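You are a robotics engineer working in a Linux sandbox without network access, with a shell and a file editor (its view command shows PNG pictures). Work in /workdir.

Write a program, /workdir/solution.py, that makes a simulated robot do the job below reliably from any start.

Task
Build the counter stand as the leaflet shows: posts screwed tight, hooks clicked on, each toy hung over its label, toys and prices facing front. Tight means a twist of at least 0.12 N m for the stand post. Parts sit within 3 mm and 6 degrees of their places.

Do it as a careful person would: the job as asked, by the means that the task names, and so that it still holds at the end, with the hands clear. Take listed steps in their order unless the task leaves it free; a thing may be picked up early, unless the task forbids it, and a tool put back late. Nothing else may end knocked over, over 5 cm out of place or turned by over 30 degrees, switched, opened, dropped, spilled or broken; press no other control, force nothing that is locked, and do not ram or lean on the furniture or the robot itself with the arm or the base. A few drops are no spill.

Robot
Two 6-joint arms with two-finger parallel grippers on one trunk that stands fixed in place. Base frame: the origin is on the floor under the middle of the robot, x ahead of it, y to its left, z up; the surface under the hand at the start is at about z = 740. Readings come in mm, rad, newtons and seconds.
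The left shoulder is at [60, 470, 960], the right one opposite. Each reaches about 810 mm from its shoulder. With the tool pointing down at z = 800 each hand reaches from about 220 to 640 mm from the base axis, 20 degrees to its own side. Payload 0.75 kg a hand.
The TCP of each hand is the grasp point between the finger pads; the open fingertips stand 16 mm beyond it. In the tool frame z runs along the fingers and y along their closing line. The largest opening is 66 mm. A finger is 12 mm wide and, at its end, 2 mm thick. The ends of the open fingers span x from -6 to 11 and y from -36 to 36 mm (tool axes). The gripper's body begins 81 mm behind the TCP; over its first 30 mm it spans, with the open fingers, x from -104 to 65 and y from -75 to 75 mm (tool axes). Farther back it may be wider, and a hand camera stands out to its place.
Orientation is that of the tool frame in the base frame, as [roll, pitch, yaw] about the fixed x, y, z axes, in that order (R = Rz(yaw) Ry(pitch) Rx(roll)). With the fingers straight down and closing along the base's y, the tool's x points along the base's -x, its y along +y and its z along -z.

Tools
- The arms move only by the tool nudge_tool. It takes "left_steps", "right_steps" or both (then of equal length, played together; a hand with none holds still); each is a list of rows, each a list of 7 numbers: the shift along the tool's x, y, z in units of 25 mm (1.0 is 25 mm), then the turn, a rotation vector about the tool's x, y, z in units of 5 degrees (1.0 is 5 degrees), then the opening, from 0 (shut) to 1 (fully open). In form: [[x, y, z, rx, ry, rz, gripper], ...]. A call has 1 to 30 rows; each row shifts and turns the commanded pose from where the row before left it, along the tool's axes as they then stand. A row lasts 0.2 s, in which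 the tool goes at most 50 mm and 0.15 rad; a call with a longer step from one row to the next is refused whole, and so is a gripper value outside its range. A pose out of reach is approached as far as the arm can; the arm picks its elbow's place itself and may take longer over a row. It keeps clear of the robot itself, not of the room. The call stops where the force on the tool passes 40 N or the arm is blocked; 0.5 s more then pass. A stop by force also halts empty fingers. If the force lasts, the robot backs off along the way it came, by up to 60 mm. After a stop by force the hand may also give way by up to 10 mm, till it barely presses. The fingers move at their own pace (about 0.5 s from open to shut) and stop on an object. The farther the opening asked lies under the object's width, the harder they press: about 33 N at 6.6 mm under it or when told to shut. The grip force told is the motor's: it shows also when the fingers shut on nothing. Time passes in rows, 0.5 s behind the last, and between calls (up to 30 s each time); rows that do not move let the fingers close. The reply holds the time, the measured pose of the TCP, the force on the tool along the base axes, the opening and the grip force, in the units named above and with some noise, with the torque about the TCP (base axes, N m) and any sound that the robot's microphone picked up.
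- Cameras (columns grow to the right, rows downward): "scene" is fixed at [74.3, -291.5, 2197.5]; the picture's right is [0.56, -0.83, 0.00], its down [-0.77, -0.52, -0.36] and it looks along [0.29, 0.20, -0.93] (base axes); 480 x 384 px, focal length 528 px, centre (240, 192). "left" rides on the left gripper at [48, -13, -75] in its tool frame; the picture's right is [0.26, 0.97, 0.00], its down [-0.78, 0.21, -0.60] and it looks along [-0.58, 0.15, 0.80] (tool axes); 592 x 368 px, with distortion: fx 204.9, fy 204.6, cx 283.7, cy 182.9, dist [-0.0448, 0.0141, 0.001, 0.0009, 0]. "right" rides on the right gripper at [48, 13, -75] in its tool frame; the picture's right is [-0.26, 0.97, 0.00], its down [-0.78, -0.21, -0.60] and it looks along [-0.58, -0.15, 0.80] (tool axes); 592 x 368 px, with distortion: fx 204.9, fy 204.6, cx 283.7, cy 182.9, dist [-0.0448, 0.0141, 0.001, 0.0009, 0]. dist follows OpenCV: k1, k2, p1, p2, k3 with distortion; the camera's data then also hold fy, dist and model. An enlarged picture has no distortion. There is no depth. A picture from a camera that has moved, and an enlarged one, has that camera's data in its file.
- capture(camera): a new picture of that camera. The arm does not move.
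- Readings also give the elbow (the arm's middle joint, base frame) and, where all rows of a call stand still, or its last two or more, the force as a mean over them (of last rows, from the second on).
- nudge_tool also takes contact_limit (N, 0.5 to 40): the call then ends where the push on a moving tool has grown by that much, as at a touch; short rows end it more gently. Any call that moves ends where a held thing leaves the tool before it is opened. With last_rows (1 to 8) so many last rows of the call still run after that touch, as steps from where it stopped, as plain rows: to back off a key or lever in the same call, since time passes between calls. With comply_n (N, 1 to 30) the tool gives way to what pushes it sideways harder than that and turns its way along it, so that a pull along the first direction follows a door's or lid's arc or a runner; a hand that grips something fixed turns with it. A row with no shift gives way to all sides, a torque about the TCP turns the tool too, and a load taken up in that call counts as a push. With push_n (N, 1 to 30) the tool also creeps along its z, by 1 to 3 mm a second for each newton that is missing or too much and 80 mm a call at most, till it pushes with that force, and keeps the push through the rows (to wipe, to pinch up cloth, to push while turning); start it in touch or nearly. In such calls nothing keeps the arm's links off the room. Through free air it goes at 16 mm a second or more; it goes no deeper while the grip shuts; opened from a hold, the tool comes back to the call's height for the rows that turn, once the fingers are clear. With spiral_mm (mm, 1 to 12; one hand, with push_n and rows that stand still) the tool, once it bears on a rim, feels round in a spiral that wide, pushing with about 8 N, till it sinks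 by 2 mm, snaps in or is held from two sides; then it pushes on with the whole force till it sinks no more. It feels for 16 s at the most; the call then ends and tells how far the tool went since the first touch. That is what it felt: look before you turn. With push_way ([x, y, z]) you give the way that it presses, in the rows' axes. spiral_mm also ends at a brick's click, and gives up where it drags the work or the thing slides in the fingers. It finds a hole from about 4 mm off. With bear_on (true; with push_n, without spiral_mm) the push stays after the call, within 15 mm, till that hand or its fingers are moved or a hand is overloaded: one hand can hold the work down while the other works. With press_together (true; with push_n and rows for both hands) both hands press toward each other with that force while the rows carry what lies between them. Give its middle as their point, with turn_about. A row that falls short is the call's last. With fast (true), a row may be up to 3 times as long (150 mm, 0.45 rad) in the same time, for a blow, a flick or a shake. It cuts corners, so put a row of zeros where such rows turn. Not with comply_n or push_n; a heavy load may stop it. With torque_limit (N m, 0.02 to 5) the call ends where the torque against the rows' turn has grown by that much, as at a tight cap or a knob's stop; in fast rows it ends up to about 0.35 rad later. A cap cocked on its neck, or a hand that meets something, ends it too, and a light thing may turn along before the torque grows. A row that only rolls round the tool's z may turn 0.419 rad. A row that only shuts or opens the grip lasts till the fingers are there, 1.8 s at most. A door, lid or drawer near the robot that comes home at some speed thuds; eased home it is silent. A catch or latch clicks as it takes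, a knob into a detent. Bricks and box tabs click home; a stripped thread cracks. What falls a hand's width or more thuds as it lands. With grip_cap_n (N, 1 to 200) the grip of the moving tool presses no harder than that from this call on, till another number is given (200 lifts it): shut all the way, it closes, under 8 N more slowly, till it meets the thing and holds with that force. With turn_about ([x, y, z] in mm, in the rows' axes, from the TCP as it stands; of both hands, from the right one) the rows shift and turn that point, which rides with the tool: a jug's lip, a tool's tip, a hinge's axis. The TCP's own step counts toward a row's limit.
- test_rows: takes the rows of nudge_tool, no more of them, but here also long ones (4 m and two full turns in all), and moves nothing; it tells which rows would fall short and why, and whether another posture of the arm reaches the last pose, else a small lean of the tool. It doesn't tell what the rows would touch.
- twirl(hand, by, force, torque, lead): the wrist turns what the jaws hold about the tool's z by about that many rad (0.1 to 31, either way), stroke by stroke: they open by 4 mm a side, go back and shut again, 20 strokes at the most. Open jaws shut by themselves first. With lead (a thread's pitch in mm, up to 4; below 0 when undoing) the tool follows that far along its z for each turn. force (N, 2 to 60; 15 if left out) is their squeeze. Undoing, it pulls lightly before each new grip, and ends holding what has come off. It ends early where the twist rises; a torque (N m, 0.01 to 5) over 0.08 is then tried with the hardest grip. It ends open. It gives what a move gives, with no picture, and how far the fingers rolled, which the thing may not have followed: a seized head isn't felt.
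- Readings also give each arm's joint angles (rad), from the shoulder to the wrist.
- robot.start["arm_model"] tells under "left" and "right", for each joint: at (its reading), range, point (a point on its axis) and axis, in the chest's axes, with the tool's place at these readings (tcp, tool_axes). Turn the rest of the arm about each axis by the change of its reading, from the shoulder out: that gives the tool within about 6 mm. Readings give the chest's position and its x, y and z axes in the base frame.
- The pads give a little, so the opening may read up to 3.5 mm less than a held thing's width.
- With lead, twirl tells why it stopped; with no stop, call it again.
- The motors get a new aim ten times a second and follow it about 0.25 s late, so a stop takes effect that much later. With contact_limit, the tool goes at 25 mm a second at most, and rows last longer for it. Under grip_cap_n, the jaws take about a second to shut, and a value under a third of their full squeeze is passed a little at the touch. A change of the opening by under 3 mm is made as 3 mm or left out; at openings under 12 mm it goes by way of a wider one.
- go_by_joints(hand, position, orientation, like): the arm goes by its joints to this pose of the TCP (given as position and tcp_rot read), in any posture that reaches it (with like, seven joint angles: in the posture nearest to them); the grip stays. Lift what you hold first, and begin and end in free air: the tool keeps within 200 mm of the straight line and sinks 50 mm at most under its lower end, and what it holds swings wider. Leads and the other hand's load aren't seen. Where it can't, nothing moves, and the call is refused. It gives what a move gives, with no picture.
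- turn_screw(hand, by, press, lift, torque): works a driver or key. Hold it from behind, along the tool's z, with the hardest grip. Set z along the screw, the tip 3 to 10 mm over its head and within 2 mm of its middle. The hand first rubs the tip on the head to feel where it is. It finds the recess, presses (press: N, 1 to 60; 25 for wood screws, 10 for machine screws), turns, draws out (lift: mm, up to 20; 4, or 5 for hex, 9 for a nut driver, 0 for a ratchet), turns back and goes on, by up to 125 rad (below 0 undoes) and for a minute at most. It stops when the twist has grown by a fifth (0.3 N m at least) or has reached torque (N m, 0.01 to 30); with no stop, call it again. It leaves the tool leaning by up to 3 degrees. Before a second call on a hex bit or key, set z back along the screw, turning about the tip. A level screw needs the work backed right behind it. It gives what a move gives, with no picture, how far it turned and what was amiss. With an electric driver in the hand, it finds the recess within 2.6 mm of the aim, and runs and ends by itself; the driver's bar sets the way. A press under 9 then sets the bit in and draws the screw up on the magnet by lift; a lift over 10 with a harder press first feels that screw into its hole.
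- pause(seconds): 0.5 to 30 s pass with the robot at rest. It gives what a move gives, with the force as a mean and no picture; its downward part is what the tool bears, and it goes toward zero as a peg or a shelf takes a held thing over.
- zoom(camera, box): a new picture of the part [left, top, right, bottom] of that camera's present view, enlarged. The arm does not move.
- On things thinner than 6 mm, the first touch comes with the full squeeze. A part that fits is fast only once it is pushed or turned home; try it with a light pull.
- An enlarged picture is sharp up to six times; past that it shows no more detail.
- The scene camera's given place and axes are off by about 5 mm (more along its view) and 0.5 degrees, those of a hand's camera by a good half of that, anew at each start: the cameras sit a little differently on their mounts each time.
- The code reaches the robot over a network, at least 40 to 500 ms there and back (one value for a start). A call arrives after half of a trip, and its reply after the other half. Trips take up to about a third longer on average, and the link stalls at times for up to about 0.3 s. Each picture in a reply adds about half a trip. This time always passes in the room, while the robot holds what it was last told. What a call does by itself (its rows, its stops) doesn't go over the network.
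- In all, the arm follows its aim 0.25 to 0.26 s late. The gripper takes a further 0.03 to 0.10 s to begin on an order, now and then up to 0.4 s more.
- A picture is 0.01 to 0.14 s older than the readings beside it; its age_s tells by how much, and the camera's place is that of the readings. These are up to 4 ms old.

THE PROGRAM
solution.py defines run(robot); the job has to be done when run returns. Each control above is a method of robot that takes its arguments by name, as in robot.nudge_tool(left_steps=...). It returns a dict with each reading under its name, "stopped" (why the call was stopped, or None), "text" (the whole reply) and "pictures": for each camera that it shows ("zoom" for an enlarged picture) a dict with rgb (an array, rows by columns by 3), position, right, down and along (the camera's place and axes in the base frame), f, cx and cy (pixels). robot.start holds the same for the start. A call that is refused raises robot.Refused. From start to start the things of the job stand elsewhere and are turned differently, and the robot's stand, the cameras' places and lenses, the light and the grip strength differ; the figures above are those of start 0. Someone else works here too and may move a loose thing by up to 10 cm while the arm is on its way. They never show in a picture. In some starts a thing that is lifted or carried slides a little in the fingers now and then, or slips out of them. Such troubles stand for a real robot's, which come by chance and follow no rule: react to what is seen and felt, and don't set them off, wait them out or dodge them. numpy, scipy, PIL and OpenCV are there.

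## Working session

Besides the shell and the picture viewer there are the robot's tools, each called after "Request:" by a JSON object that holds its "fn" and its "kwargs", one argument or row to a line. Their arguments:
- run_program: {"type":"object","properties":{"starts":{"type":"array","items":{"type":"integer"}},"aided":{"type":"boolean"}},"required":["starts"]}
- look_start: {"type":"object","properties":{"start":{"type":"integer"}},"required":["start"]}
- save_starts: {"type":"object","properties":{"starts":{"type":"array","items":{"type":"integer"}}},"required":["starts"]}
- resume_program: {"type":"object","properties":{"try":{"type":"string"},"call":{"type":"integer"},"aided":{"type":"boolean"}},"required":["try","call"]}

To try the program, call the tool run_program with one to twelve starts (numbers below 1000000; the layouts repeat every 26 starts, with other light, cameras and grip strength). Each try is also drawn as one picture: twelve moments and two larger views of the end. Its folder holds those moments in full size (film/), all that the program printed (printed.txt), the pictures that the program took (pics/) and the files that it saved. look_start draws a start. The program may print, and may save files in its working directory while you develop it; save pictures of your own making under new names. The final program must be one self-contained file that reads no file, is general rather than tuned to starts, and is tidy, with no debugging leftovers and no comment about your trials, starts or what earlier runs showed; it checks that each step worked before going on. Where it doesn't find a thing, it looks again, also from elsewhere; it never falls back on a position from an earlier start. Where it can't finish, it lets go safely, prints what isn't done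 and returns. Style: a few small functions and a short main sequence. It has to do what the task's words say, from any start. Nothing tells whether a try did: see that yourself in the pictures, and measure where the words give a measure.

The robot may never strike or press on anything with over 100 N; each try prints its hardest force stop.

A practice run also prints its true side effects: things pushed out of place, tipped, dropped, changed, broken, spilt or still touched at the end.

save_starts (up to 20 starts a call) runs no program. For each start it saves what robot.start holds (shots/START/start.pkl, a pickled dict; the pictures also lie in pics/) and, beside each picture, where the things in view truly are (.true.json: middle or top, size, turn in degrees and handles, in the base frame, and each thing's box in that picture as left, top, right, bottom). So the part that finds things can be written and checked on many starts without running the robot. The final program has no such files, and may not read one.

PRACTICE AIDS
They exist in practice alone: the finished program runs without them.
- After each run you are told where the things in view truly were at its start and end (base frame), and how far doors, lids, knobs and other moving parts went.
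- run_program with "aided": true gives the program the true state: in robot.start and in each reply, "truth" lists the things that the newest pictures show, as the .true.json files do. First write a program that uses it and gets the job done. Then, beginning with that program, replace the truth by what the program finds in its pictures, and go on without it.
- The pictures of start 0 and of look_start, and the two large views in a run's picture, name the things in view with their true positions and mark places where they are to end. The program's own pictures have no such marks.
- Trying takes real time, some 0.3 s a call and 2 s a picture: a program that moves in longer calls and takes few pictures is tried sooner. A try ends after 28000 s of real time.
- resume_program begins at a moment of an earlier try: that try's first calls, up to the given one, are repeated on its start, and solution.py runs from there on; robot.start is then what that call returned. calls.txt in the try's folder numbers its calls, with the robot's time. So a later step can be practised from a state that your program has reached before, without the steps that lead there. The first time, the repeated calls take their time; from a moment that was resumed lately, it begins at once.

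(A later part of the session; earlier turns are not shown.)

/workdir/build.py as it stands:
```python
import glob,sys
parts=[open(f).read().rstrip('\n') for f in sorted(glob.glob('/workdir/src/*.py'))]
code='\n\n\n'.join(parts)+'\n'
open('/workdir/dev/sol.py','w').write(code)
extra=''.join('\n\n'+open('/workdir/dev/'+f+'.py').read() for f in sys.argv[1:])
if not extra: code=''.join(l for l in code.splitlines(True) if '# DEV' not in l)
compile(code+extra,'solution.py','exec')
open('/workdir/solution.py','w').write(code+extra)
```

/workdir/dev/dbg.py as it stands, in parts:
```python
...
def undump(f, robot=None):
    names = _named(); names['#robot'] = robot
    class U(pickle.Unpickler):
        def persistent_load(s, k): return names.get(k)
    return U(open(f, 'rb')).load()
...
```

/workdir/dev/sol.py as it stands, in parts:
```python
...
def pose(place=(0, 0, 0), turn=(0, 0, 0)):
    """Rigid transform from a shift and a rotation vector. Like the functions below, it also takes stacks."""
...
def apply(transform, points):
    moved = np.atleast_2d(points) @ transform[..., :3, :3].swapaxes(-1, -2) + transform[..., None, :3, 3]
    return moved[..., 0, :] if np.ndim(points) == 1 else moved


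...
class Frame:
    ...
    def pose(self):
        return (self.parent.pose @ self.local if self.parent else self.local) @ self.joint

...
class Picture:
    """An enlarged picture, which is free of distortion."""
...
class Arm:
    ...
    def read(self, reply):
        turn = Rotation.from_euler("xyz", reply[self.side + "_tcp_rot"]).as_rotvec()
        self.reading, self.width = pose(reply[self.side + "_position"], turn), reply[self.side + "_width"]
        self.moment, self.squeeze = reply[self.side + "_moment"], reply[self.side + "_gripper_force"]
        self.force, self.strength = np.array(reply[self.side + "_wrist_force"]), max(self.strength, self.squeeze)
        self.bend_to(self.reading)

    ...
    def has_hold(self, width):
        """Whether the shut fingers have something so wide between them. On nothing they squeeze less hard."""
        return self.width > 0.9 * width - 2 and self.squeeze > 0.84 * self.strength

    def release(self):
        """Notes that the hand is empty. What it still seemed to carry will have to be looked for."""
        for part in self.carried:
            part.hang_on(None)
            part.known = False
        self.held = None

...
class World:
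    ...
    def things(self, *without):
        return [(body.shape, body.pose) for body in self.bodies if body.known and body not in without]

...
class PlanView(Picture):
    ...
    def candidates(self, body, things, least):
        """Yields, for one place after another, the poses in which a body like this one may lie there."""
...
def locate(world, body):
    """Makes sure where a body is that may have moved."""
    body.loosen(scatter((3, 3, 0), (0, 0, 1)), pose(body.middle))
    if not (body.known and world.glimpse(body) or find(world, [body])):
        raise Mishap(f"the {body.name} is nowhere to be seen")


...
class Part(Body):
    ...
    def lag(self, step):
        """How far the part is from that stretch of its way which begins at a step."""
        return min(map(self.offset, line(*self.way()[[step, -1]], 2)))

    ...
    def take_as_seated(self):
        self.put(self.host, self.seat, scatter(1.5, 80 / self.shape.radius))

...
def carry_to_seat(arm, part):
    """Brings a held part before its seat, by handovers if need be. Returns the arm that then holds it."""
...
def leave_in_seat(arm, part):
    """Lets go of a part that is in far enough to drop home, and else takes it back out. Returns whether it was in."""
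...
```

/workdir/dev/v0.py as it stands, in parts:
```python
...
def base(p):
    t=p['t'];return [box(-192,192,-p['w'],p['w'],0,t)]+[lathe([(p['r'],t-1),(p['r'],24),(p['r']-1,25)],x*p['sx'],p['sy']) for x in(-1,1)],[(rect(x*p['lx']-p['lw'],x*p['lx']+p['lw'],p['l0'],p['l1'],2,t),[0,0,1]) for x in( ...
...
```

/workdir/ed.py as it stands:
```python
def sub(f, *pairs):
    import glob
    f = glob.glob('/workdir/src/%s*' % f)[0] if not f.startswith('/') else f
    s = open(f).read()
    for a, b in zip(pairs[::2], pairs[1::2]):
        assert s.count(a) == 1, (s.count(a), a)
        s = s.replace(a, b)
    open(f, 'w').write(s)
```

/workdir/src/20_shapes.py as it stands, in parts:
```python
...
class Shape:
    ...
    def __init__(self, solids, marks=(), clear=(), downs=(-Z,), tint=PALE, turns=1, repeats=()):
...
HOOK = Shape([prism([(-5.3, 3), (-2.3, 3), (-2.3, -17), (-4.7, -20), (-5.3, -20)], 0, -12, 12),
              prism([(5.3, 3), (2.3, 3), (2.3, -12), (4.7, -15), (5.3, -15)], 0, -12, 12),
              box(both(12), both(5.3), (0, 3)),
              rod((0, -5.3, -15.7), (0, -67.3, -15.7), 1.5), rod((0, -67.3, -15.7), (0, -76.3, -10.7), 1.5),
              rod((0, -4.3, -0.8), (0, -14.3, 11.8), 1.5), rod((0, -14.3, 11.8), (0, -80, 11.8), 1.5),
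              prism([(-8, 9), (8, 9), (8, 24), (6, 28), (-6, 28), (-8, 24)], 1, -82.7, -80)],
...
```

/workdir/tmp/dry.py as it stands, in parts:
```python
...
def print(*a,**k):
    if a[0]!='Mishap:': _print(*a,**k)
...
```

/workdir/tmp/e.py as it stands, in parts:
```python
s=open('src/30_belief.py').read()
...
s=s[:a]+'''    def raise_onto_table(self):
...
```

View /workdir/tmp/m.png

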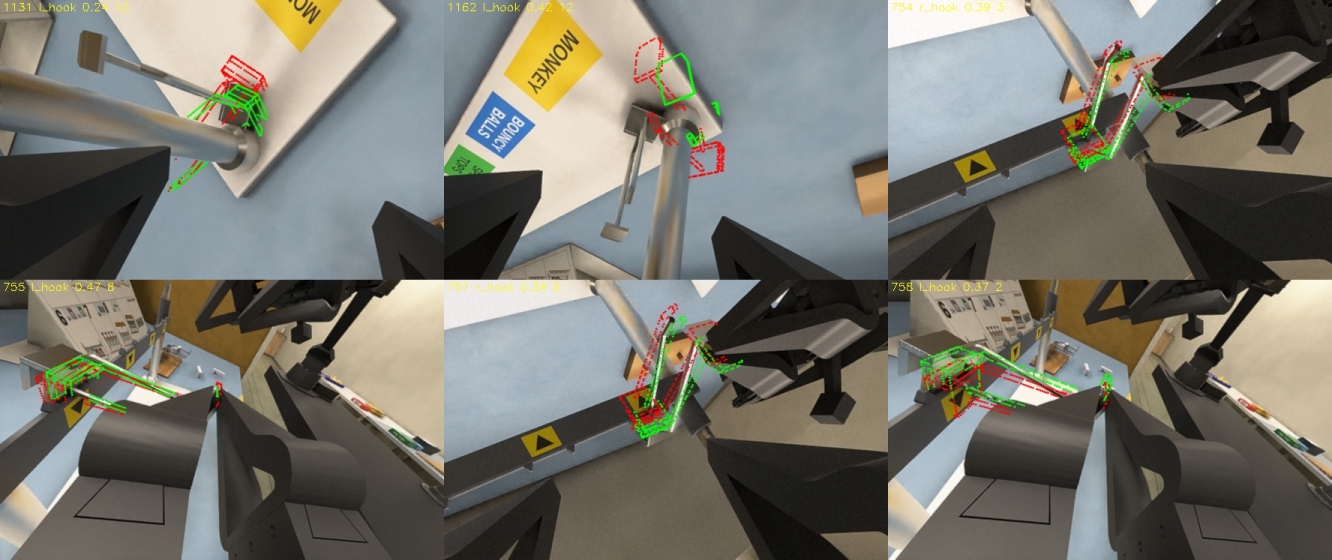

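```bash
cd /workdir; cat src/20_shapes* src/30_belief*; ./lg 055_start157 '.' 200 682 728 | grep -v "FAIL$" | cut -c1-150 | tail -42
```

```text
# --------------------------------------------------------------------------------------------------------- shapes

PALE, WARM, ANY = (0.09, 0.58), (0.55, 9), (0.15, 9)


class Shape:
    """Convex solids with printed outlines (`marks`) on them. `clear` solids are in the way but don't show.

    `downs` are those of its directions that may point down while it rests on the table, and `tint` is the range
    in which its colour differs from the table's. In so many `turns` about its z it looks the same, and shifted
    along its x by one of the `repeats` it looks much the same.
    """

    def __init__(self, solids, marks=(), clear=(), downs=(-Z,), tint=PALE, turns=1, repeats=()):
        hulls = [ConvexHull(corners) for corners in [*solids, *clear]]
        edges = [(hull.points[np.delete(corners, k)], hull.equations[[face, other], :3], number < len(solids))
                 for number, hull in enumerate(hulls) for face, corners in enumerate(hull.simplices)
                 for k, other in enumerate(hull.neighbors[face])
                 if other > face and hull.equations[face, :3] @ hull.equations[other, :3] < 0.9995]
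        edges += [(corners[[k - 1, k]], [normal, normal / 2], True)
                  for corners, normal in marks for k in range(len(corners))]
        self.ends, self.normals, self.shows = (np.array(column) for column in zip(*edges))
        self.sharp = (self.normals[:, 0] * self.normals[:, 1]).sum(1) < 0.8
        planes = [np.unique(hull.equations.round(4), axis=0) for hull in hulls]
        self.planes, self.opaque = np.vstack(planes), len(solids)
        self.first = np.cumsum([0] + [len(some) for some in planes[:-1]])
        self.low, self.high = self.ends.min((0, 1)), self.ends.max((0, 1))
        self.middle, self.radius = (self.low + self.high) / 2, norm(self.high - self.low) / 2
        self.turns = pose(turn=np.arange(turns)[:, None] * 2 * np.pi / turns * Z)
        self.repeats = [pose(shift * X) for shift in repeats]
        self.tint, self.rests = tint, inv(facing(self.middle, -np.array(downs), [0.001, 1, 0.001]))
        self.rests[:, 2, 3] -= apply(self.rests, np.vstack(self.ends))[..., 2].min(1)

    def distance(self, points):
        """Lower bound of each point's distance from the shape, negative inside."""
        return np.maximum.reduceat(self.planes[:, :3] @ points.T + self.planes[:, 3:], self.first).min(0)

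    def hides(self, points, eye, grown):
        """Which points the shape, grown by so many mm, hides from the eye."""
        slope = (eye - points) @ self.planes[:, :3].T + 1e-9
        cut = (grown - points @ self.planes[:, :3].T - self.planes[:, 3]) / slope
        enters = np.maximum.reduceat(np.where(slope < 0, cut, 0), self.first, 1).clip(0)
        leaves = np.minimum.reduceat(np.where(slope > 0, cut, 1), self.first, 1).clip(None, 1)
        return (enters < leaves)[:, :self.opaque].any(1)

    def outline(self, eye, count):
        """Points spread evenly over the edges that the eye sees, and the edges' directions there."""
        faces = np.einsum("ijk,ik->ij", self.normals, eye - self.ends[:, 0]) > 0
        start, end = self.ends[self.shows & faces.any(1) & (self.sharp | ~faces.all(1))].swapaxes(0, 1)
        length = norm(unit(start - eye) - unit(end - eye), axis=1) + 1e-9
        total = np.cumsum(length)
        along = (np.arange(count) + 0.5) / count * total[-1]
        edge = np.searchsorted(total, along)
        points = start[edge] + (end - start)[edge] * ((total[edge] - along) / length[edge])[:, None]
        seen = ~self.hides(points, eye, -0.12)
        return points[seen], unit(end - start)[edge[seen]]

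    def mismatch(self, one, other):
        """The angle between two poses, leaving out turns that make no difference."""
        return norm(turn_of(inv(one @ self.turns) @ other), axis=1).min()

    def balls(self, step):
        """Small balls (x, y, z, radius) that stand for the shape when it is carried past other things."""
        edges = [np.linspace(start, end, 2 + int(2 * norm(end - start) / step)) for start, end in self.ends]
        grid = box(*(np.linspace(low, high, 3 + 2 * int((high - low) / step / 5))
                     for low, high in zip(self.low, self.high)))
        points = np.vstack([*edges, grid[self.distance(grid) < 0]])
        kept = np.unique((points / step).round(), axis=0, return_index=True)[1]
        return np.c_[points[kept], np.full(len(kept), step / 3)]


def box(xs, ys, zs):
    return np.array(list(itertools.product(xs, ys, zs)), float)


def both(value):
    return -value, value


def lathe(profile, x=0.0, y=0.0, sides=20):
    angles = np.arange(sides) * 2 * np.pi / sides
    return np.array([(x + r * np.cos(angle), y + r * np.sin(angle), z) for r, z in profile for angle in angles])


def prism(outline, axis, *levels):
    return np.vstack([np.insert(np.array(outline, float), axis, level, 1) for level in levels])


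def rod(start, end, radius):
    way = np.subtract(end, start)
    return apply(facing(start, way, X), lathe([(radius, 0), (radius, norm(way))], sides=12))


def oblong(us, vs, radius=0.0):
    """Outline of a rectangle, with rounded corners if a radius is given."""
    centres = box(np.subtract(us, both(radius)), np.subtract(vs, both(radius)), [0])[[3, 1, 0, 2], :2]
    return [centre + radius * np.array([np.cos(angle), np.sin(angle)]) for k, centre in enumerate(centres)
            for angle in (k + np.linspace(0, 1, 4 if radius else 1)) * np.pi / 2]


SLOTS = (-127.5, -42.5, 42.5, 127.5)
STUDS = both(172.0)
BASE = Shape([box(both(192), both(68), (0, 12)), *(lathe([(4, 11), (4, 24), (3, 25)], x, 42) for x in STUDS)],
             [(prism(oblong((x - 33, x + 33), (-60, -24)), 2, 12), Z) for x in SLOTS], tint=ANY, repeats=both(85))
POST = Shape([lathe([(14, 0), (14, 15.5), (10, 19)]), lathe([(10, 19), (10, 142)]),
              lathe([(6, 142), (6, 211), (3, 220)])], downs=[-Z, (1, 0, 0.03)], turns=18)
BAR = Shape([box(both(180), (-13.5, -10), (0, 22)), *(lathe([(10, 0), (10, 50)], x) for x in STUDS),
             *(prism([(x + s * 13.5, 22), (x + s * 16, 25), (x + s * 18, 25), (x + s * 19, 22)], 1, -13.5, -10)
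               for x in SLOTS for s in both(1))],
            [*((lathe([(6.3, z)], x), way) for x in STUDS for z, way in ((0, -Z), (50, Z))),
             *((prism(oblong((x - 10.5, x + 10.5), (2, 18)), 1, -13.5), -Y) for x in SLOTS)], downs=[-Z, Y, -Y])
HEADER = Shape([box(both(162), both(2), (0, 60)), *(lathe([(10, 0), (10, 29), (7, 32)], x) for x in STUDS)],
               downs=[-Z, (0, 1, 0.1)], tint=WARM, turns=2)
HOOK = Shape([prism([(-5.3, 3), (-2.3, 3), (-2.3, -17), (-4.7, -20), (-5.3, -20)], 0, -12, 12),
              prism([(5.3, 3), (2.3, 3), (2.3, -12), (4.7, -15), (5.3, -15)], 0, -12, 12),
              box(both(12), both(5.3), (0, 3)),
              rod((0, -5.3, -15.7), (0, -67.3, -15.7), 1.5), rod((0, -67.3, -15.7), (0, -76.3, -10.7), 1.5),
              rod((0, -4.3, -0.8), (0, -14.3, 11.8), 1.5), rod((0, -14.3, 11.8), (0, -80, 11.8), 1.5),
              prism([(-8, 9), (8, 9), (8, 24), (6, 28), (-6, 28), (-8, 24)], 1, -82.7, -80)],
             downs=[(0, -0.04, -1), (-1, -0.05, 0), (1, -0.05, 0), (0, 0.22, 1)])
CARD = Shape([prism(oblong(both(36), both(56), 5), 1, -0.8, 0.8)],
             [(prism(oblong(both(13), (38, 47), 3.4), 1, 0.8 * side), side * Y) for side in both(1)],
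             [prism(oblong(both(23), (-42, 16), 9), 1, -21.2, -0.8)], [-Y, Y, -Z, (1.7, -1, 0), (-1.7, -1, 0)], ANY)
PRICE = Shape([box(both(26), both(5.5), (0, 26))], downs=[-Z, Y])
POST_RACK = Shape([box(both(65), both(30), (0, 14)), *(lathe([(4, 13), (4, 26)], x) for x in both(38))],
                  tint=WARM, turns=2)
HOOK_RACK = Shape([box(both(92), both(37), (0, 8)), box(both(92), (20.3, 23.8), (7, 41.5))], tint=WARM)
CARD_RACK = Shape([box(both(86), both(49), (0, 10)),
                   *(box(both(86), (y + 1.3 * side, y + 7 * side), (9, 20)) for y in both(32) for side in both(1))],
                  tint=WARM, turns=2)
RACKS = CARD_RACK, HOOK_RACK, POST_RACK
STOWED = {(POST_RACK, POST): pose(box(both(38), [0], [14])),
          (HOOK_RACK, HOOK): pose(box((-69, -23, 23, 69), [22], [41.5]), 3 * DEG * X)}
EASEL = pose(2 * Z, -31 * DEG * X)
LEAFLET = Shape([prism([(0, 2), (200, 2), (155, 260)], 0, -211, 211)],
                [(apply(EASEL, prism(oblong((x, x + 80.8), zs), 1, 0)), -EASEL[:3, 1])
                 for x in (-202, -40.4, 121.2) for zs in ((7, 138), (138, 269))], tint=ANY)

FINGER_SECTIONS = [(15, (-1, 8.5), (-0.5, 1.4)), (-28, (-16, 18), (3, 19.3)), (-47, (-33, 25), (3.6, 23)),
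                   (-80, (-25, 17), (4, 23))]
FINGERS = [Shape([np.vstack([box(xs, side * np.array(ys), [z]) for z, xs, ys in pair])
                  for pair in itertools.pairwise(FINGER_SECTIONS)]) for side in both(1)]
FINGERTIPS = Shape([np.vstack([box(xs, side * (33 + np.array(ys)), [z]) for z, xs, ys in FINGER_SECTIONS[:2]])
                    for side in both(1)])
KNUCKLES = Shape([box((-33, 25), (36 * side, 56 * side), (-80, -28)) for side in both(1)])
PALM = Shape([box((-32, 22), both(75), (-105, -78)), box((20, 65), both(27), (-115, -71)),
              box((-104, -30), both(25), (-135, -92)), box((-40, 22), both(27), (-215, -100))])
FOREARM = Shape([box(both(25), both(32), (-320, 15))])
UPPER_ARM = Shape([box(both(25), both(35), (-20, 320)), box((0, 85), both(35), (275, 325))])
TRUNK = [Shape([box((-500, 183), both(620), (760, 836))]), Shape([box((-245, -165), both(45), (830, 1700))]),
         *(Shape([box((-60, 140), (y - 85, y + 85), (830, 990))]) for y in both(470))]
UNEXPLORED = Shape([], clear=[box((180, 1000), both(900), (600, TABLE))])
BRINK = Shape([], clear=[box(both(2000), (-30, 2000), (600, 1000))])
TABLE_TOP = Shape([box((-500, 1500), both(1500), (600, TABLE))])
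WALLS = [Shape([box((915, 1500), both(1500), (600, 1800))]), Shape([box((100, 1500), (-1500, -630), (600, 1800))])]
FURNITURE = [(shape, np.eye(4)) for shape in (TABLE_TOP, *TRUNK, *WALLS)]
# ----------------------------------------------------------------------------------------- where things are believed

class Belief:
    """One Kalman filter over the small errors of all frames."""

    def __init__(self):
        self.frames, self.cov = [], np.zeros((0, 0))

    def update(self, jacobian, weight, pull):
        """Takes in a measurement of `jacobian @ errors`, given as an information matrix and vector."""
        shared = self.cov @ jacobian.T
        gain = shared @ inv(np.eye(6) + weight @ jacobian @ shared)
        self.cov -= gain @ weight @ shared.T
        self.cov = (self.cov + self.cov.T) / 2
        for frame, step in zip(self.frames, screw((gain @ pull).reshape(-1, 6))):
            frame.local = frame.local @ step


class Frame:
    """A pose that hangs on a parent frame (None: the room) by an uncertain transform and a known joint."""

    def __init__(self, belief, parent, local, cov):
        self.belief, self.parent, self.local, self.joint = belief, parent, local, np.eye(4)
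        self.rows = slice(len(belief.cov), len(belief.cov) + 6)
        belief.frames.append(self)
        belief.cov = np.pad(belief.cov, (0, 6))
        self.loosen(cov)

    @property
    def pose(self):
        return (self.parent.pose @ self.local if self.parent else self.local) @ self.joint

    def jacobian(self):
        result = self.parent.jacobian() if self.parent else np.zeros((6, len(self.belief.cov)))
        result[:, self.rows] = adjoint(self.pose @ self.joint.T)
        return result

    def seen_from(self, other):
        """The pose in the other frame, its covariance in its own axes, and its Jacobian by all errors."""
        own = self.pose
        jacobian = adjoint(inv(own)) @ (self.jacobian() - (other.jacobian() if other else 0))
        return inv(other.pose) @ own if other else own, jacobian @ self.belief.cov @ jacobian.T, jacobian

    def loosen(self, cov, axes=None):
        """Adds uncertainty, given in the frame's own axes or in those of a pose in the room."""
        change = np.eye(6) if axes is None else adjoint(inv(self.pose) @ axes)
        self.belief.cov[self.rows, self.rows] += change @ cov @ change.T

    def fade(self, kept):
        self.belief.cov[self.rows] *= kept
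        self.belief.cov[:, self.rows] *= kept

    def put(self, parent, local, cov, axes=None):
        """Forgets all about this frame and starts anew."""
        self.parent, self.local = parent, local
        self.fade(0)
        self.loosen(cov, axes)

    def relabel(self, turn):
        """Turns the frame's own axes."""
        change, cov, self.local = adjoint(inv(turn)), self.belief.cov, self.local @ turn
        cov[self.rows] = change @ cov[self.rows]
        cov[:, self.rows] = cov[:, self.rows] @ change.T

    def hang_on(self, parent):
        """Makes the frame move with another one from now on."""
        self.local, cov, jacobian = self.seen_from(parent)
        self.parent, shared = parent, jacobian @ self.belief.cov
        shared[:, self.rows] = cov
        self.belief.cov[self.rows], self.belief.cov[:, self.rows] = shared, shared.T


class Body(Frame):
    """A thing on the table. It counts as an obstacle only while it is `known` where it is."""
    spread, propped, looks, home = 12.0, 0.0, np.zeros((4, 1)), np.eye(4)

    def __init__(self, belief, name, shape):
        super().__init__(belief, None, np.eye(4), scatter(0, 0))
        self.name, self.shape, self.known = name, shape, False

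    @property
    def middle(self):
        return apply(self.pose, self.shape.middle)

    def read_print(self, picture, placed, screens):
        """Takes in what is printed on the body, where that matters."""

    def raise_onto_table(self):
        """Raises the body if it seems to be sunk into the table, and returns by how much."""
        sunk = max(TABLE - apply(self.pose, np.vstack(self.shape.ends))[:, 2].min(), 0)
        self.local = pose(sunk * Z) @ self.local
        self.loosen(scatter(sunk * Z, 0), np.eye(4))
        return sunk

    def doubt(self, placed, eye):
        """Covariance, in its own axes, of a pose at which the body was glimpsed resting on the table."""
        middle, slant = apply(placed, self.shape.middle), self.propped / self.shape.radius / DEG
        cov = scatter((self.spread, self.spread, 0.1), (slant + 0.03, slant + 0.03, 4 / self.shape.radius / DEG))
        cov[:3, :3] += np.outer(unit(eye - middle), unit(eye - middle)) * self.propped ** 2
        change = adjoint(inv(placed) @ pose(middle))
        return change @ cov @ change.T
694 GRIP hook 3.0 2.3 33.2
695 move r 6 2.4s tcp [626 -221.2 837.3] miss [0.6 0.2 -2.8] dq [0.5 8.5 -7.5 -1.9 0.8 1.9] F [4.4 0.9 -1.7] w 2.3
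695 SEAT inf
695 HANDOVER hook 8.3 [18 19 19 19 19 20 20 20 21 21 25 25.] [-10.5 -81.3 18.5] [1 0 -0.]
696 move r 4 4.7s tcp [346.4 -31.1 871.9] miss [3.5 2.1 -0.8] dq [-0.6 9.2 -14.2 3 -2.3 3.7] F [-1 0.4 -2.3] w 2.3
697 move l 2 4.2s tcp [310.7 16.3 950.2] miss [-0.9 -1.1 -2.4] dq [-1.5 7.4 -4.7 -3.8 4.9 -3.3] F [1.5 -0.5 -1.1] w 65.5
698 fit l_hook ok 0.74 sur 1.2 inno [0.9 -0.8 -1.5 -0.9 -4 0.7] at [327.3 -20.1 869.6]
699 fit r_hook ok 0.74 sur 1.9 inno [-0.4 -1.3 -1 -0.1 0.3 -0.4] at [326.8 -18.6 870.5]
702 move l 2 7.6s tcp [311.4 12.7 929.8] miss [0.8 0.2 -2] dq [1.7 6 -5.6 8.9 3.6 -14] F [0.9 0 -2] w 15.2
703 fit l_hook ok 0.75 sur 1.1 inno [-0.6 -1.2 -0.4 0.2 0 -0.1] at [325.8 -19.6 870.7]
704 move l 4 2.1s tcp [302.3 -9 919.7] miss [-2.2 0.6 1.1] dq [-0.2 -3 2.4 2.2 9 -3] F [-0.9 0.7 0.9] w 15.2
705 move l 2 1.6s tcp [303.8 -9.4 918.7] miss [-0.8 0.2 0.2] dq [-0.3 -0.9 0.6 2.1 2.7 -1.2] F [0 1 0.5] w 15.2
706 fit l_hook ok 0.59 sur 0.3 inno [-0.3 0.2 -0.1 0 -0.2 0] at [325.9 -19.5 870.9]
707 move l 3 1.9s tcp [299.2 -25.3 908.9] miss [-1.8 -0.8 -0.6] dq [-3.8 0.3 2.7 -5.8 -2.1 1.1] F [-0.9 0.9 -0.6] w 15.2
708 move l 2 1.6s tcp [299.2 -24.8 909.4] miss [-1.7 -0.3 -0.1] dq [-3.2 -1.4 1.1 4.1 -1 -6.5] F [-0.4 0.8 -1.5] w 15.2
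709 GRIP hook 2.7 1.6 33.3
711 move r 6 2.2s tcp [364.6 -69.5 889.7] miss [0.4 -0.2 -0.2] dq [-0.9 -2 8.2 11.8 -5.5 -8.9] F [1.1 0.3 -1.4] w 16.4
711 SEAT 0.3
712 move r 3 5.8s tcp [41.9 -247.7 1119.3] miss [1.8 2.4 -0.7] dq [-3.4 9.5 -4.8 -6.2 0.1 -7.6] F [0.5 -0.3 0.6] w 16.4
713 move l 3 3.4s tcp [484.4 165.7 984.8] miss [2.2 1.1 2] dq [3 -2 -4.6 -0.7 -2.6 -6.7] F [-0.5 -0.2 -0.9] w 1.6
714 move r 2 5.2s tcp [491.1 74 977.3] miss [3.4 -2.5 -0.6] dq [-4.6 2.4 -4.2 -10.7 6.3 6.7] F [-0.4 -2 -0.5] w 16.4
716 fit r_hook ok 0.71 sur 0.6 inno [0.2 1.1 -0.3 -0.7 -0.7 -0.2] at [530.4 161.4 972.4]
717 fit l_hook ok 0.67 sur 2.6 inno [0.2 -1.4 -0.9 0.1 0.1 -0.2] at [530.1 160.4 972]
718 fit s_base ok 0.97 sur 0.7 inno [-0.2 -0.6 -0.4 -0.1 0 0.1] at [551.2 35.4 752.5]
719 fit r_hook ok 0.74 sur 1.1 inno [-0.8 0.1 0 0 0 0] at [530.1 160.7 972]
719 fit r_bar ok 0.64 sur 4.4 inno [0.1 -1.4 -1.2 -0.2 0.1 0.1] at [591.2 40.5 918.8]
720 fit s_hook ok 0.73 sur 5.1 inno [-0.8 -1.6 -0.3 -0.1 -0.2 0.1] at [529.3 161 972.9]
720 fit s_bar ok 0.81 sur 2.4 inno [0.1 -1 -0.4 -0.1 0 -0.1] at [590.2 40.7 918.6]
721 move l 4 2.8s tcp [481.4 164.1 957.3] miss [1 0.1 -0.4] dq [0.2 0.8 -1.3 -1.7 -3.5 -2.6] F [1.3 0.6 -1.6] w 1.6
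722 fit r_hook ok 0.72 sur 0.6 inno [0.2 0.4 -0.2 0 -0.1 0.1] at [525.8 160.5 944]
722 fit r_bar ok 0.67 sur 0.7 inno [0 -0.5 -0.1 -0.1 0.1 0] at [590.2 40.8 918.6]
723 fit l_hook ok 0.66 sur 0.1 inno [0 0 -0.1 0.1 0 -0.1] at [526.6 160.2 943.9]
723 fit l_bar ok 0.54 sur 1.8 inno [-0.8 -0.3 0.4 -0.1 0.1 -0.2] at [590.1 40.9 918.6]
724 fit s_hook ok 0.75 sur 0.7 inno [-0.5 -0.3 0 0 0 0] at [526.1 160.3 944]
724 fit s_bar ok 0.84 sur 1.3 inno [0.1 -0.5 -0.2 -0.1 0 -0.2] at [589.9 41 918.5]
725 move l 2 2.3s tcp [481.1 163.9 957.3] miss [0.3 -0.4 -0.3] dq [-1.3 -0.9 1.1 -2.3 -4.7 1.6] F [-2 0.6 0.1] w 1.6
726 move l 4 2.6s tcp [482.5 162.7 941.8] miss [1.8 -1.6 10.3] dq [-2 -11.9 -10 -5.3 7.3 11.7] F [-2.8 1.3 5.4] w 2.0
727 fit r_hook ok 0.54 sur 10.0 inno [-0.5 1.1 5.1 3.8 0.5 0.9] at [527.2 159.6 935.6]
727 fit r_bar ok 0.72 sur 0.5 inno [0.5 -0.3 0.1 -0.1 0.1 -0.1] at [590 40.7 918.5]
728 fit l_hook ok 0.64 sur 7.4 inno [-0.4 0.5 -1.2 0.9 0.2 -0.5] at [528.4 160 935.2]
728 fit l_bar ok 0.59 sur 2.1 inno [-0.4 0.2 1 -0.1 0 0.1] at [590.2 40.8 918.5]
728 STEP 1 ([[0.8, 4.6, 20.5]], [5.9, -0.7, 0.7]) [-2.8 1.3 5.4]
```

```bash
cd /workdir; cat tmp/h.py; cat tmp/rk2.py; P=hook ./fm 055_start157 700-734
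```

```text
import sys; sys.path.insert(0,'/workdir')
exec(open('/workdir/dev/sol.py').read()); exec(open('/workdir/dev/dbg.py').read()); exec(open('/workdir/dev/x.py').read())
import glob
def note(*a): print(*a)
def sheet(ims, cols, name):
    h=max(i.shape[0] for i in ims); w=max(i.shape[1] for i in ims); rows=-(-len(ims)//cols)
    S=np.zeros((rows*h,cols*w,3),'u1')
    for k,i in enumerate(ims): S[k//cols*h:k//cols*h+i.shape[0],k%cols*w:k%cols*w+i.shape[1]]=i if i.ndim==3 else i[...,None]
    cv2.imwrite(name,S)
def topdown(w, extra=(), k=0.5):
    im=np.full((int(750*k),int(1400*k),3),255,'u1')
    def dr(shape,T,col):
        E=apply(T,np.vstack(shape.ends)); U=(np.c_[760-E[:,1],930-E[:,0]]*k).round().astype(int).reshape(-1,2,2)
        cv2.polylines(im,list(U),False,col,1,cv2.LINE_AA)
    for s,T in extra: dr(s,T,(0,180,0))
    for b in w.bodies:
        if b.known: dr(b.shape,b.pose,(0,0,200) if b is w.base else (0,0,0))
    return cv2.rectangle(im,(0,0),im.shape[1::-1],(200,0,0))
exec(open('/workdir/tmp/h.py').read())
import glob
LOG=[]
def note(*a): LOG.append(a)
for d in sys.argv[1:]:
    fs=sorted(glob.glob('/workdir/runs/%s/plan*.pkl'%d),key=lambda f:int(f.split('plan')[1][:-4]))
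    view,w=undump(fs[1],None); seen=restore(None,'/workdir/runs/%s/state_seen.pkl'%d)
    t=view.taken; Picture.__init__(view,{'rgb':view.rgb,'f':view.focal,'cx':view.centre[0]+.5,'cy':view.centre[1]+.5})
    things=[(b.shape,b.pose) for b in seen.bodies[:4]]
    for th in things: view.explain(*th)
    s=d+' hooks %s posts %s'%(np.median([p.pose[:2,3] for p in seen.parts[3:7]],0).round(),np.mean([p.pose[:2,3] for p in seen.parts[:2]],0).round())
    for shape,nm in ((CARD_RACK,'C'),(HOOK_RACK,'H'),(POST_RACK,'P')):
        b=[b for b in w.bodies if b.shape is shape][0]; s+='\n   '+nm; first=None
        for poses in itertools.islice(view.candidates(b,things,0.19),3):
            s+=' %.2f/%.2f@%s'%(LOG[-1][2],max(LOG[-1][3]),LOG[-1][4][:2].astype(int)); first=poses[0] if first is None else first
        if first is not None: things.append((shape,first)); view.explain(shape,first)
    print(s,flush=True)
```

View /workdir/tmp/m.png

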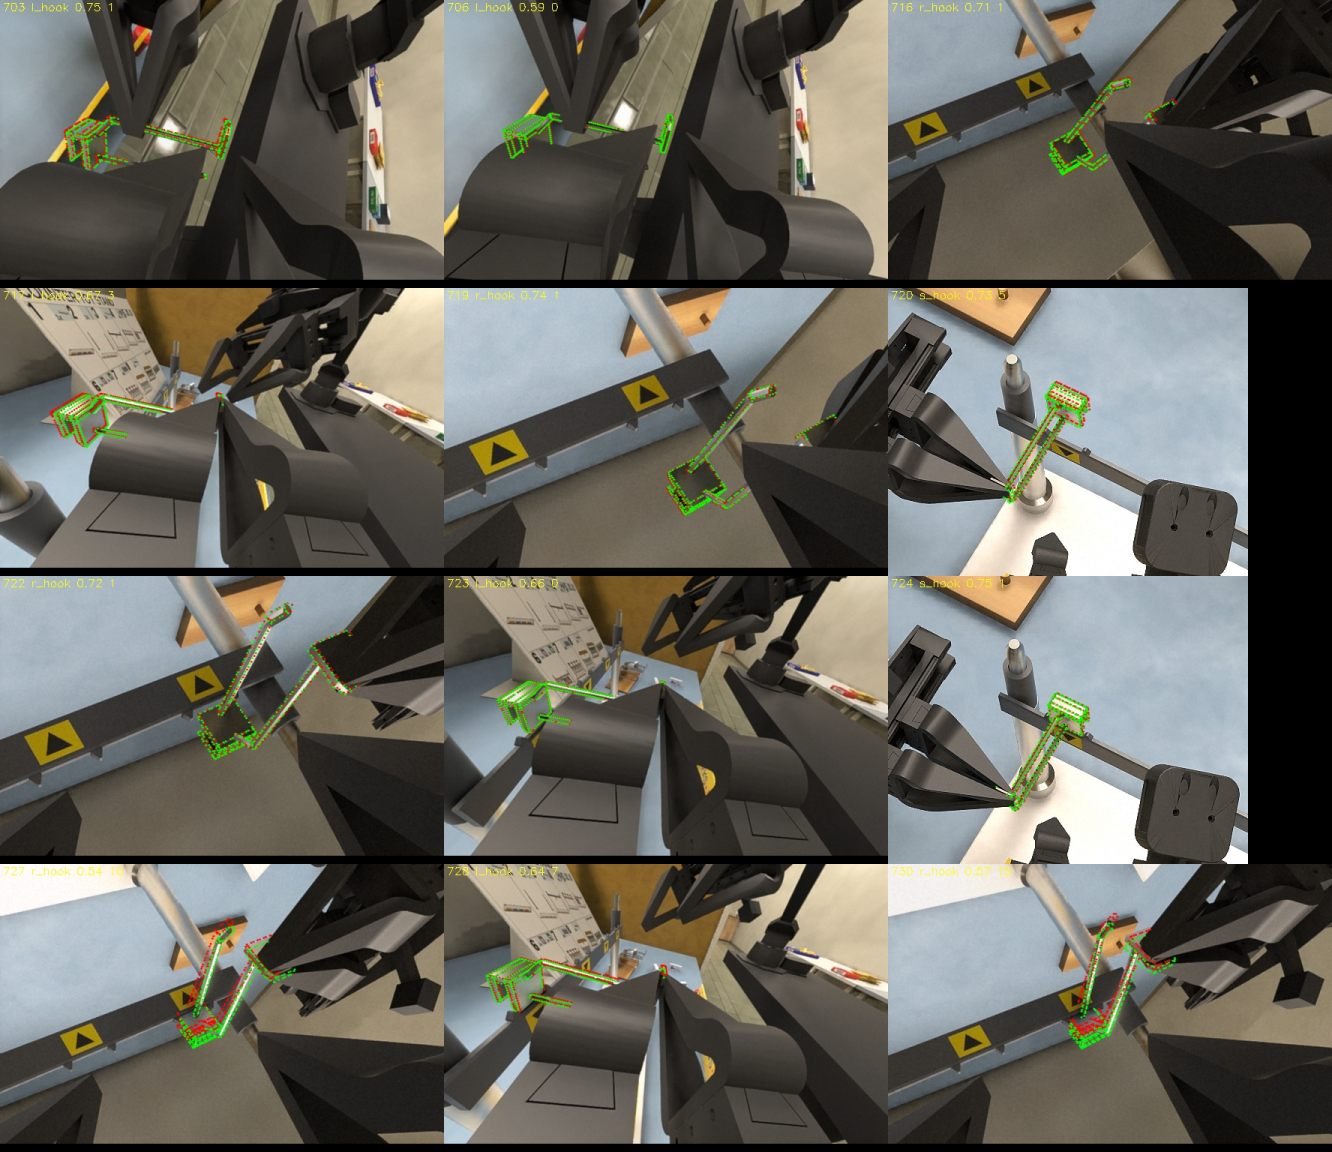

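```bash
cd /workdir; PYTHONPATH=. python - <<'E'
from ed import sub
sub('20', "(1, -0.05, 0), (0, 0.22, 1)])", "(1, -0.05, 0), (0, 0.22, 1), Y])")
sub('70', "(-90, -45, 0, 45, 90), 2.7, 2, 5)", "(-90, -45, 0, 45, 90), 2.7, 3.5, 5)")
sub('80', """        if leave_in_seat(arm, part):
            return
    raise""", """        if leave_in_seat(arm, part):
            return
        arm = carry_to_seat(arm, part)
    raise""",
"""            world.view(arm, part.middle, world.base.pose[:3, :3] @ way, 140 + radius)
""", """            locate(world, world.base)
            world.view(arm, part.middle, world.base.pose[:3, :3] @ way, 140 + radius)
""",
"""        at_seat = part.at_seat
        if dropped or not arm.has_hold(part.kind.widths.min()):
            if at_seat:
                part.take_as_seated()
            arm.release()
        elif at_seat:""", """        if dropped or not arm.has_hold(part.kind.widths.min()):
            if part.lag(0) < 40:
                part.take_as_seated()
            arm.release()
        elif part.at_seat:""")
E
python build.py dbg x e1; cat > tmp/up.py <<'E'
exec(open('/workdir/tmp/h.py').read())
import time
for f in sys.argv[1:]:
    view,w=undump('/workdir/runs/055_start157/plan%s.pkl'%f,None)
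    Picture.__init__(view,{'rgb':view.rgb,'f':view.focal,'cx':view.centre[0]+.5,'cy':view.centre[1]+.5})
    b=w.parts[3]; print(f,b.name,b.known,view.on_base, b.shape is HOOK, len(b.shape.rests)); t=time.time()
    for poses in itertools.islice(view.candidates(b,w.things(),0.34),5): print('   ->',poses[0][2,:3].round(2), apply(poses[0],HOOK.middle).round())
    print(time.time()-t)
E
python tmp/up.py 1116 1110 789 2>&1 | grep -v "hook 1 "
```

```text
1116 hook False True True 5
CAND hook 0.48 [0.35 0.35 0.34 0.36 0.4 ] [488. 136. 763.]
   -> [-0.19 -0.4  -0.9 ] [477. 138. 779.]
CAND hook 0.47 [0.47 0.39 0.36 0.47 0.37 0.34] [558. 185. 788.]
   -> [ 0.   -1.    0.01] [556. 183. 794.]
CAND hook 0.46 [0.36 0.48 0.37 0.36 0.33 0.39] [503.  83. 755.]
   -> [ 0.2  -0.95  0.23] [492.  64. 797.]
CAND hook 0.45 [0.37 0.44 0.44 0.38 0.36] [ 504. -126.  767.]
   -> [-0.26  0.04  0.97] [ 495. -131.  782.]
CAND hook 0.45 [0.32 0.42 0.38 0.35 0.43 0.37] [481.  53. 773.]
   -> [-0.05 -0.98 -0.19] [473.  47. 805.]
5.2884156703948975
1110 hook False False True 5
CAND hook 0.36 [0.28 0.31 0.24 0.21 0.24] [428. 365. 743.]
8.798107385635376
789 hook False True True 5
   -> [0.   0.05 1.  ] [ 613. -263.  783.]
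CAND hook 0.48 [0.35 0.36 0.35 0.33 0.39] [484. 136. 762.]
   -> [-0.27 -0.46 -0.85] [477. 136. 774.]
CAND hook 0.47 [0.48 0.37 0.48 0.32 0.39 0.34] [556. 183. 795.]
   -> [-0.01 -1.   -0.  ] [556. 183. 795.]
CAND hook 0.47 [0.39 0.34 0.44 0.37 0.33 0.41] [504.  84. 757.]
   -> [ 0.3  -0.95  0.12] [489.  65. 791.]
CAND hook 0.45 [0.38 0.41 0.33 0.34 0.39 0.37] [479.  56. 775.]
   -> [-0.24 -0.38 -0.9 ] [485.  58. 766.]
4.486022710800171
```

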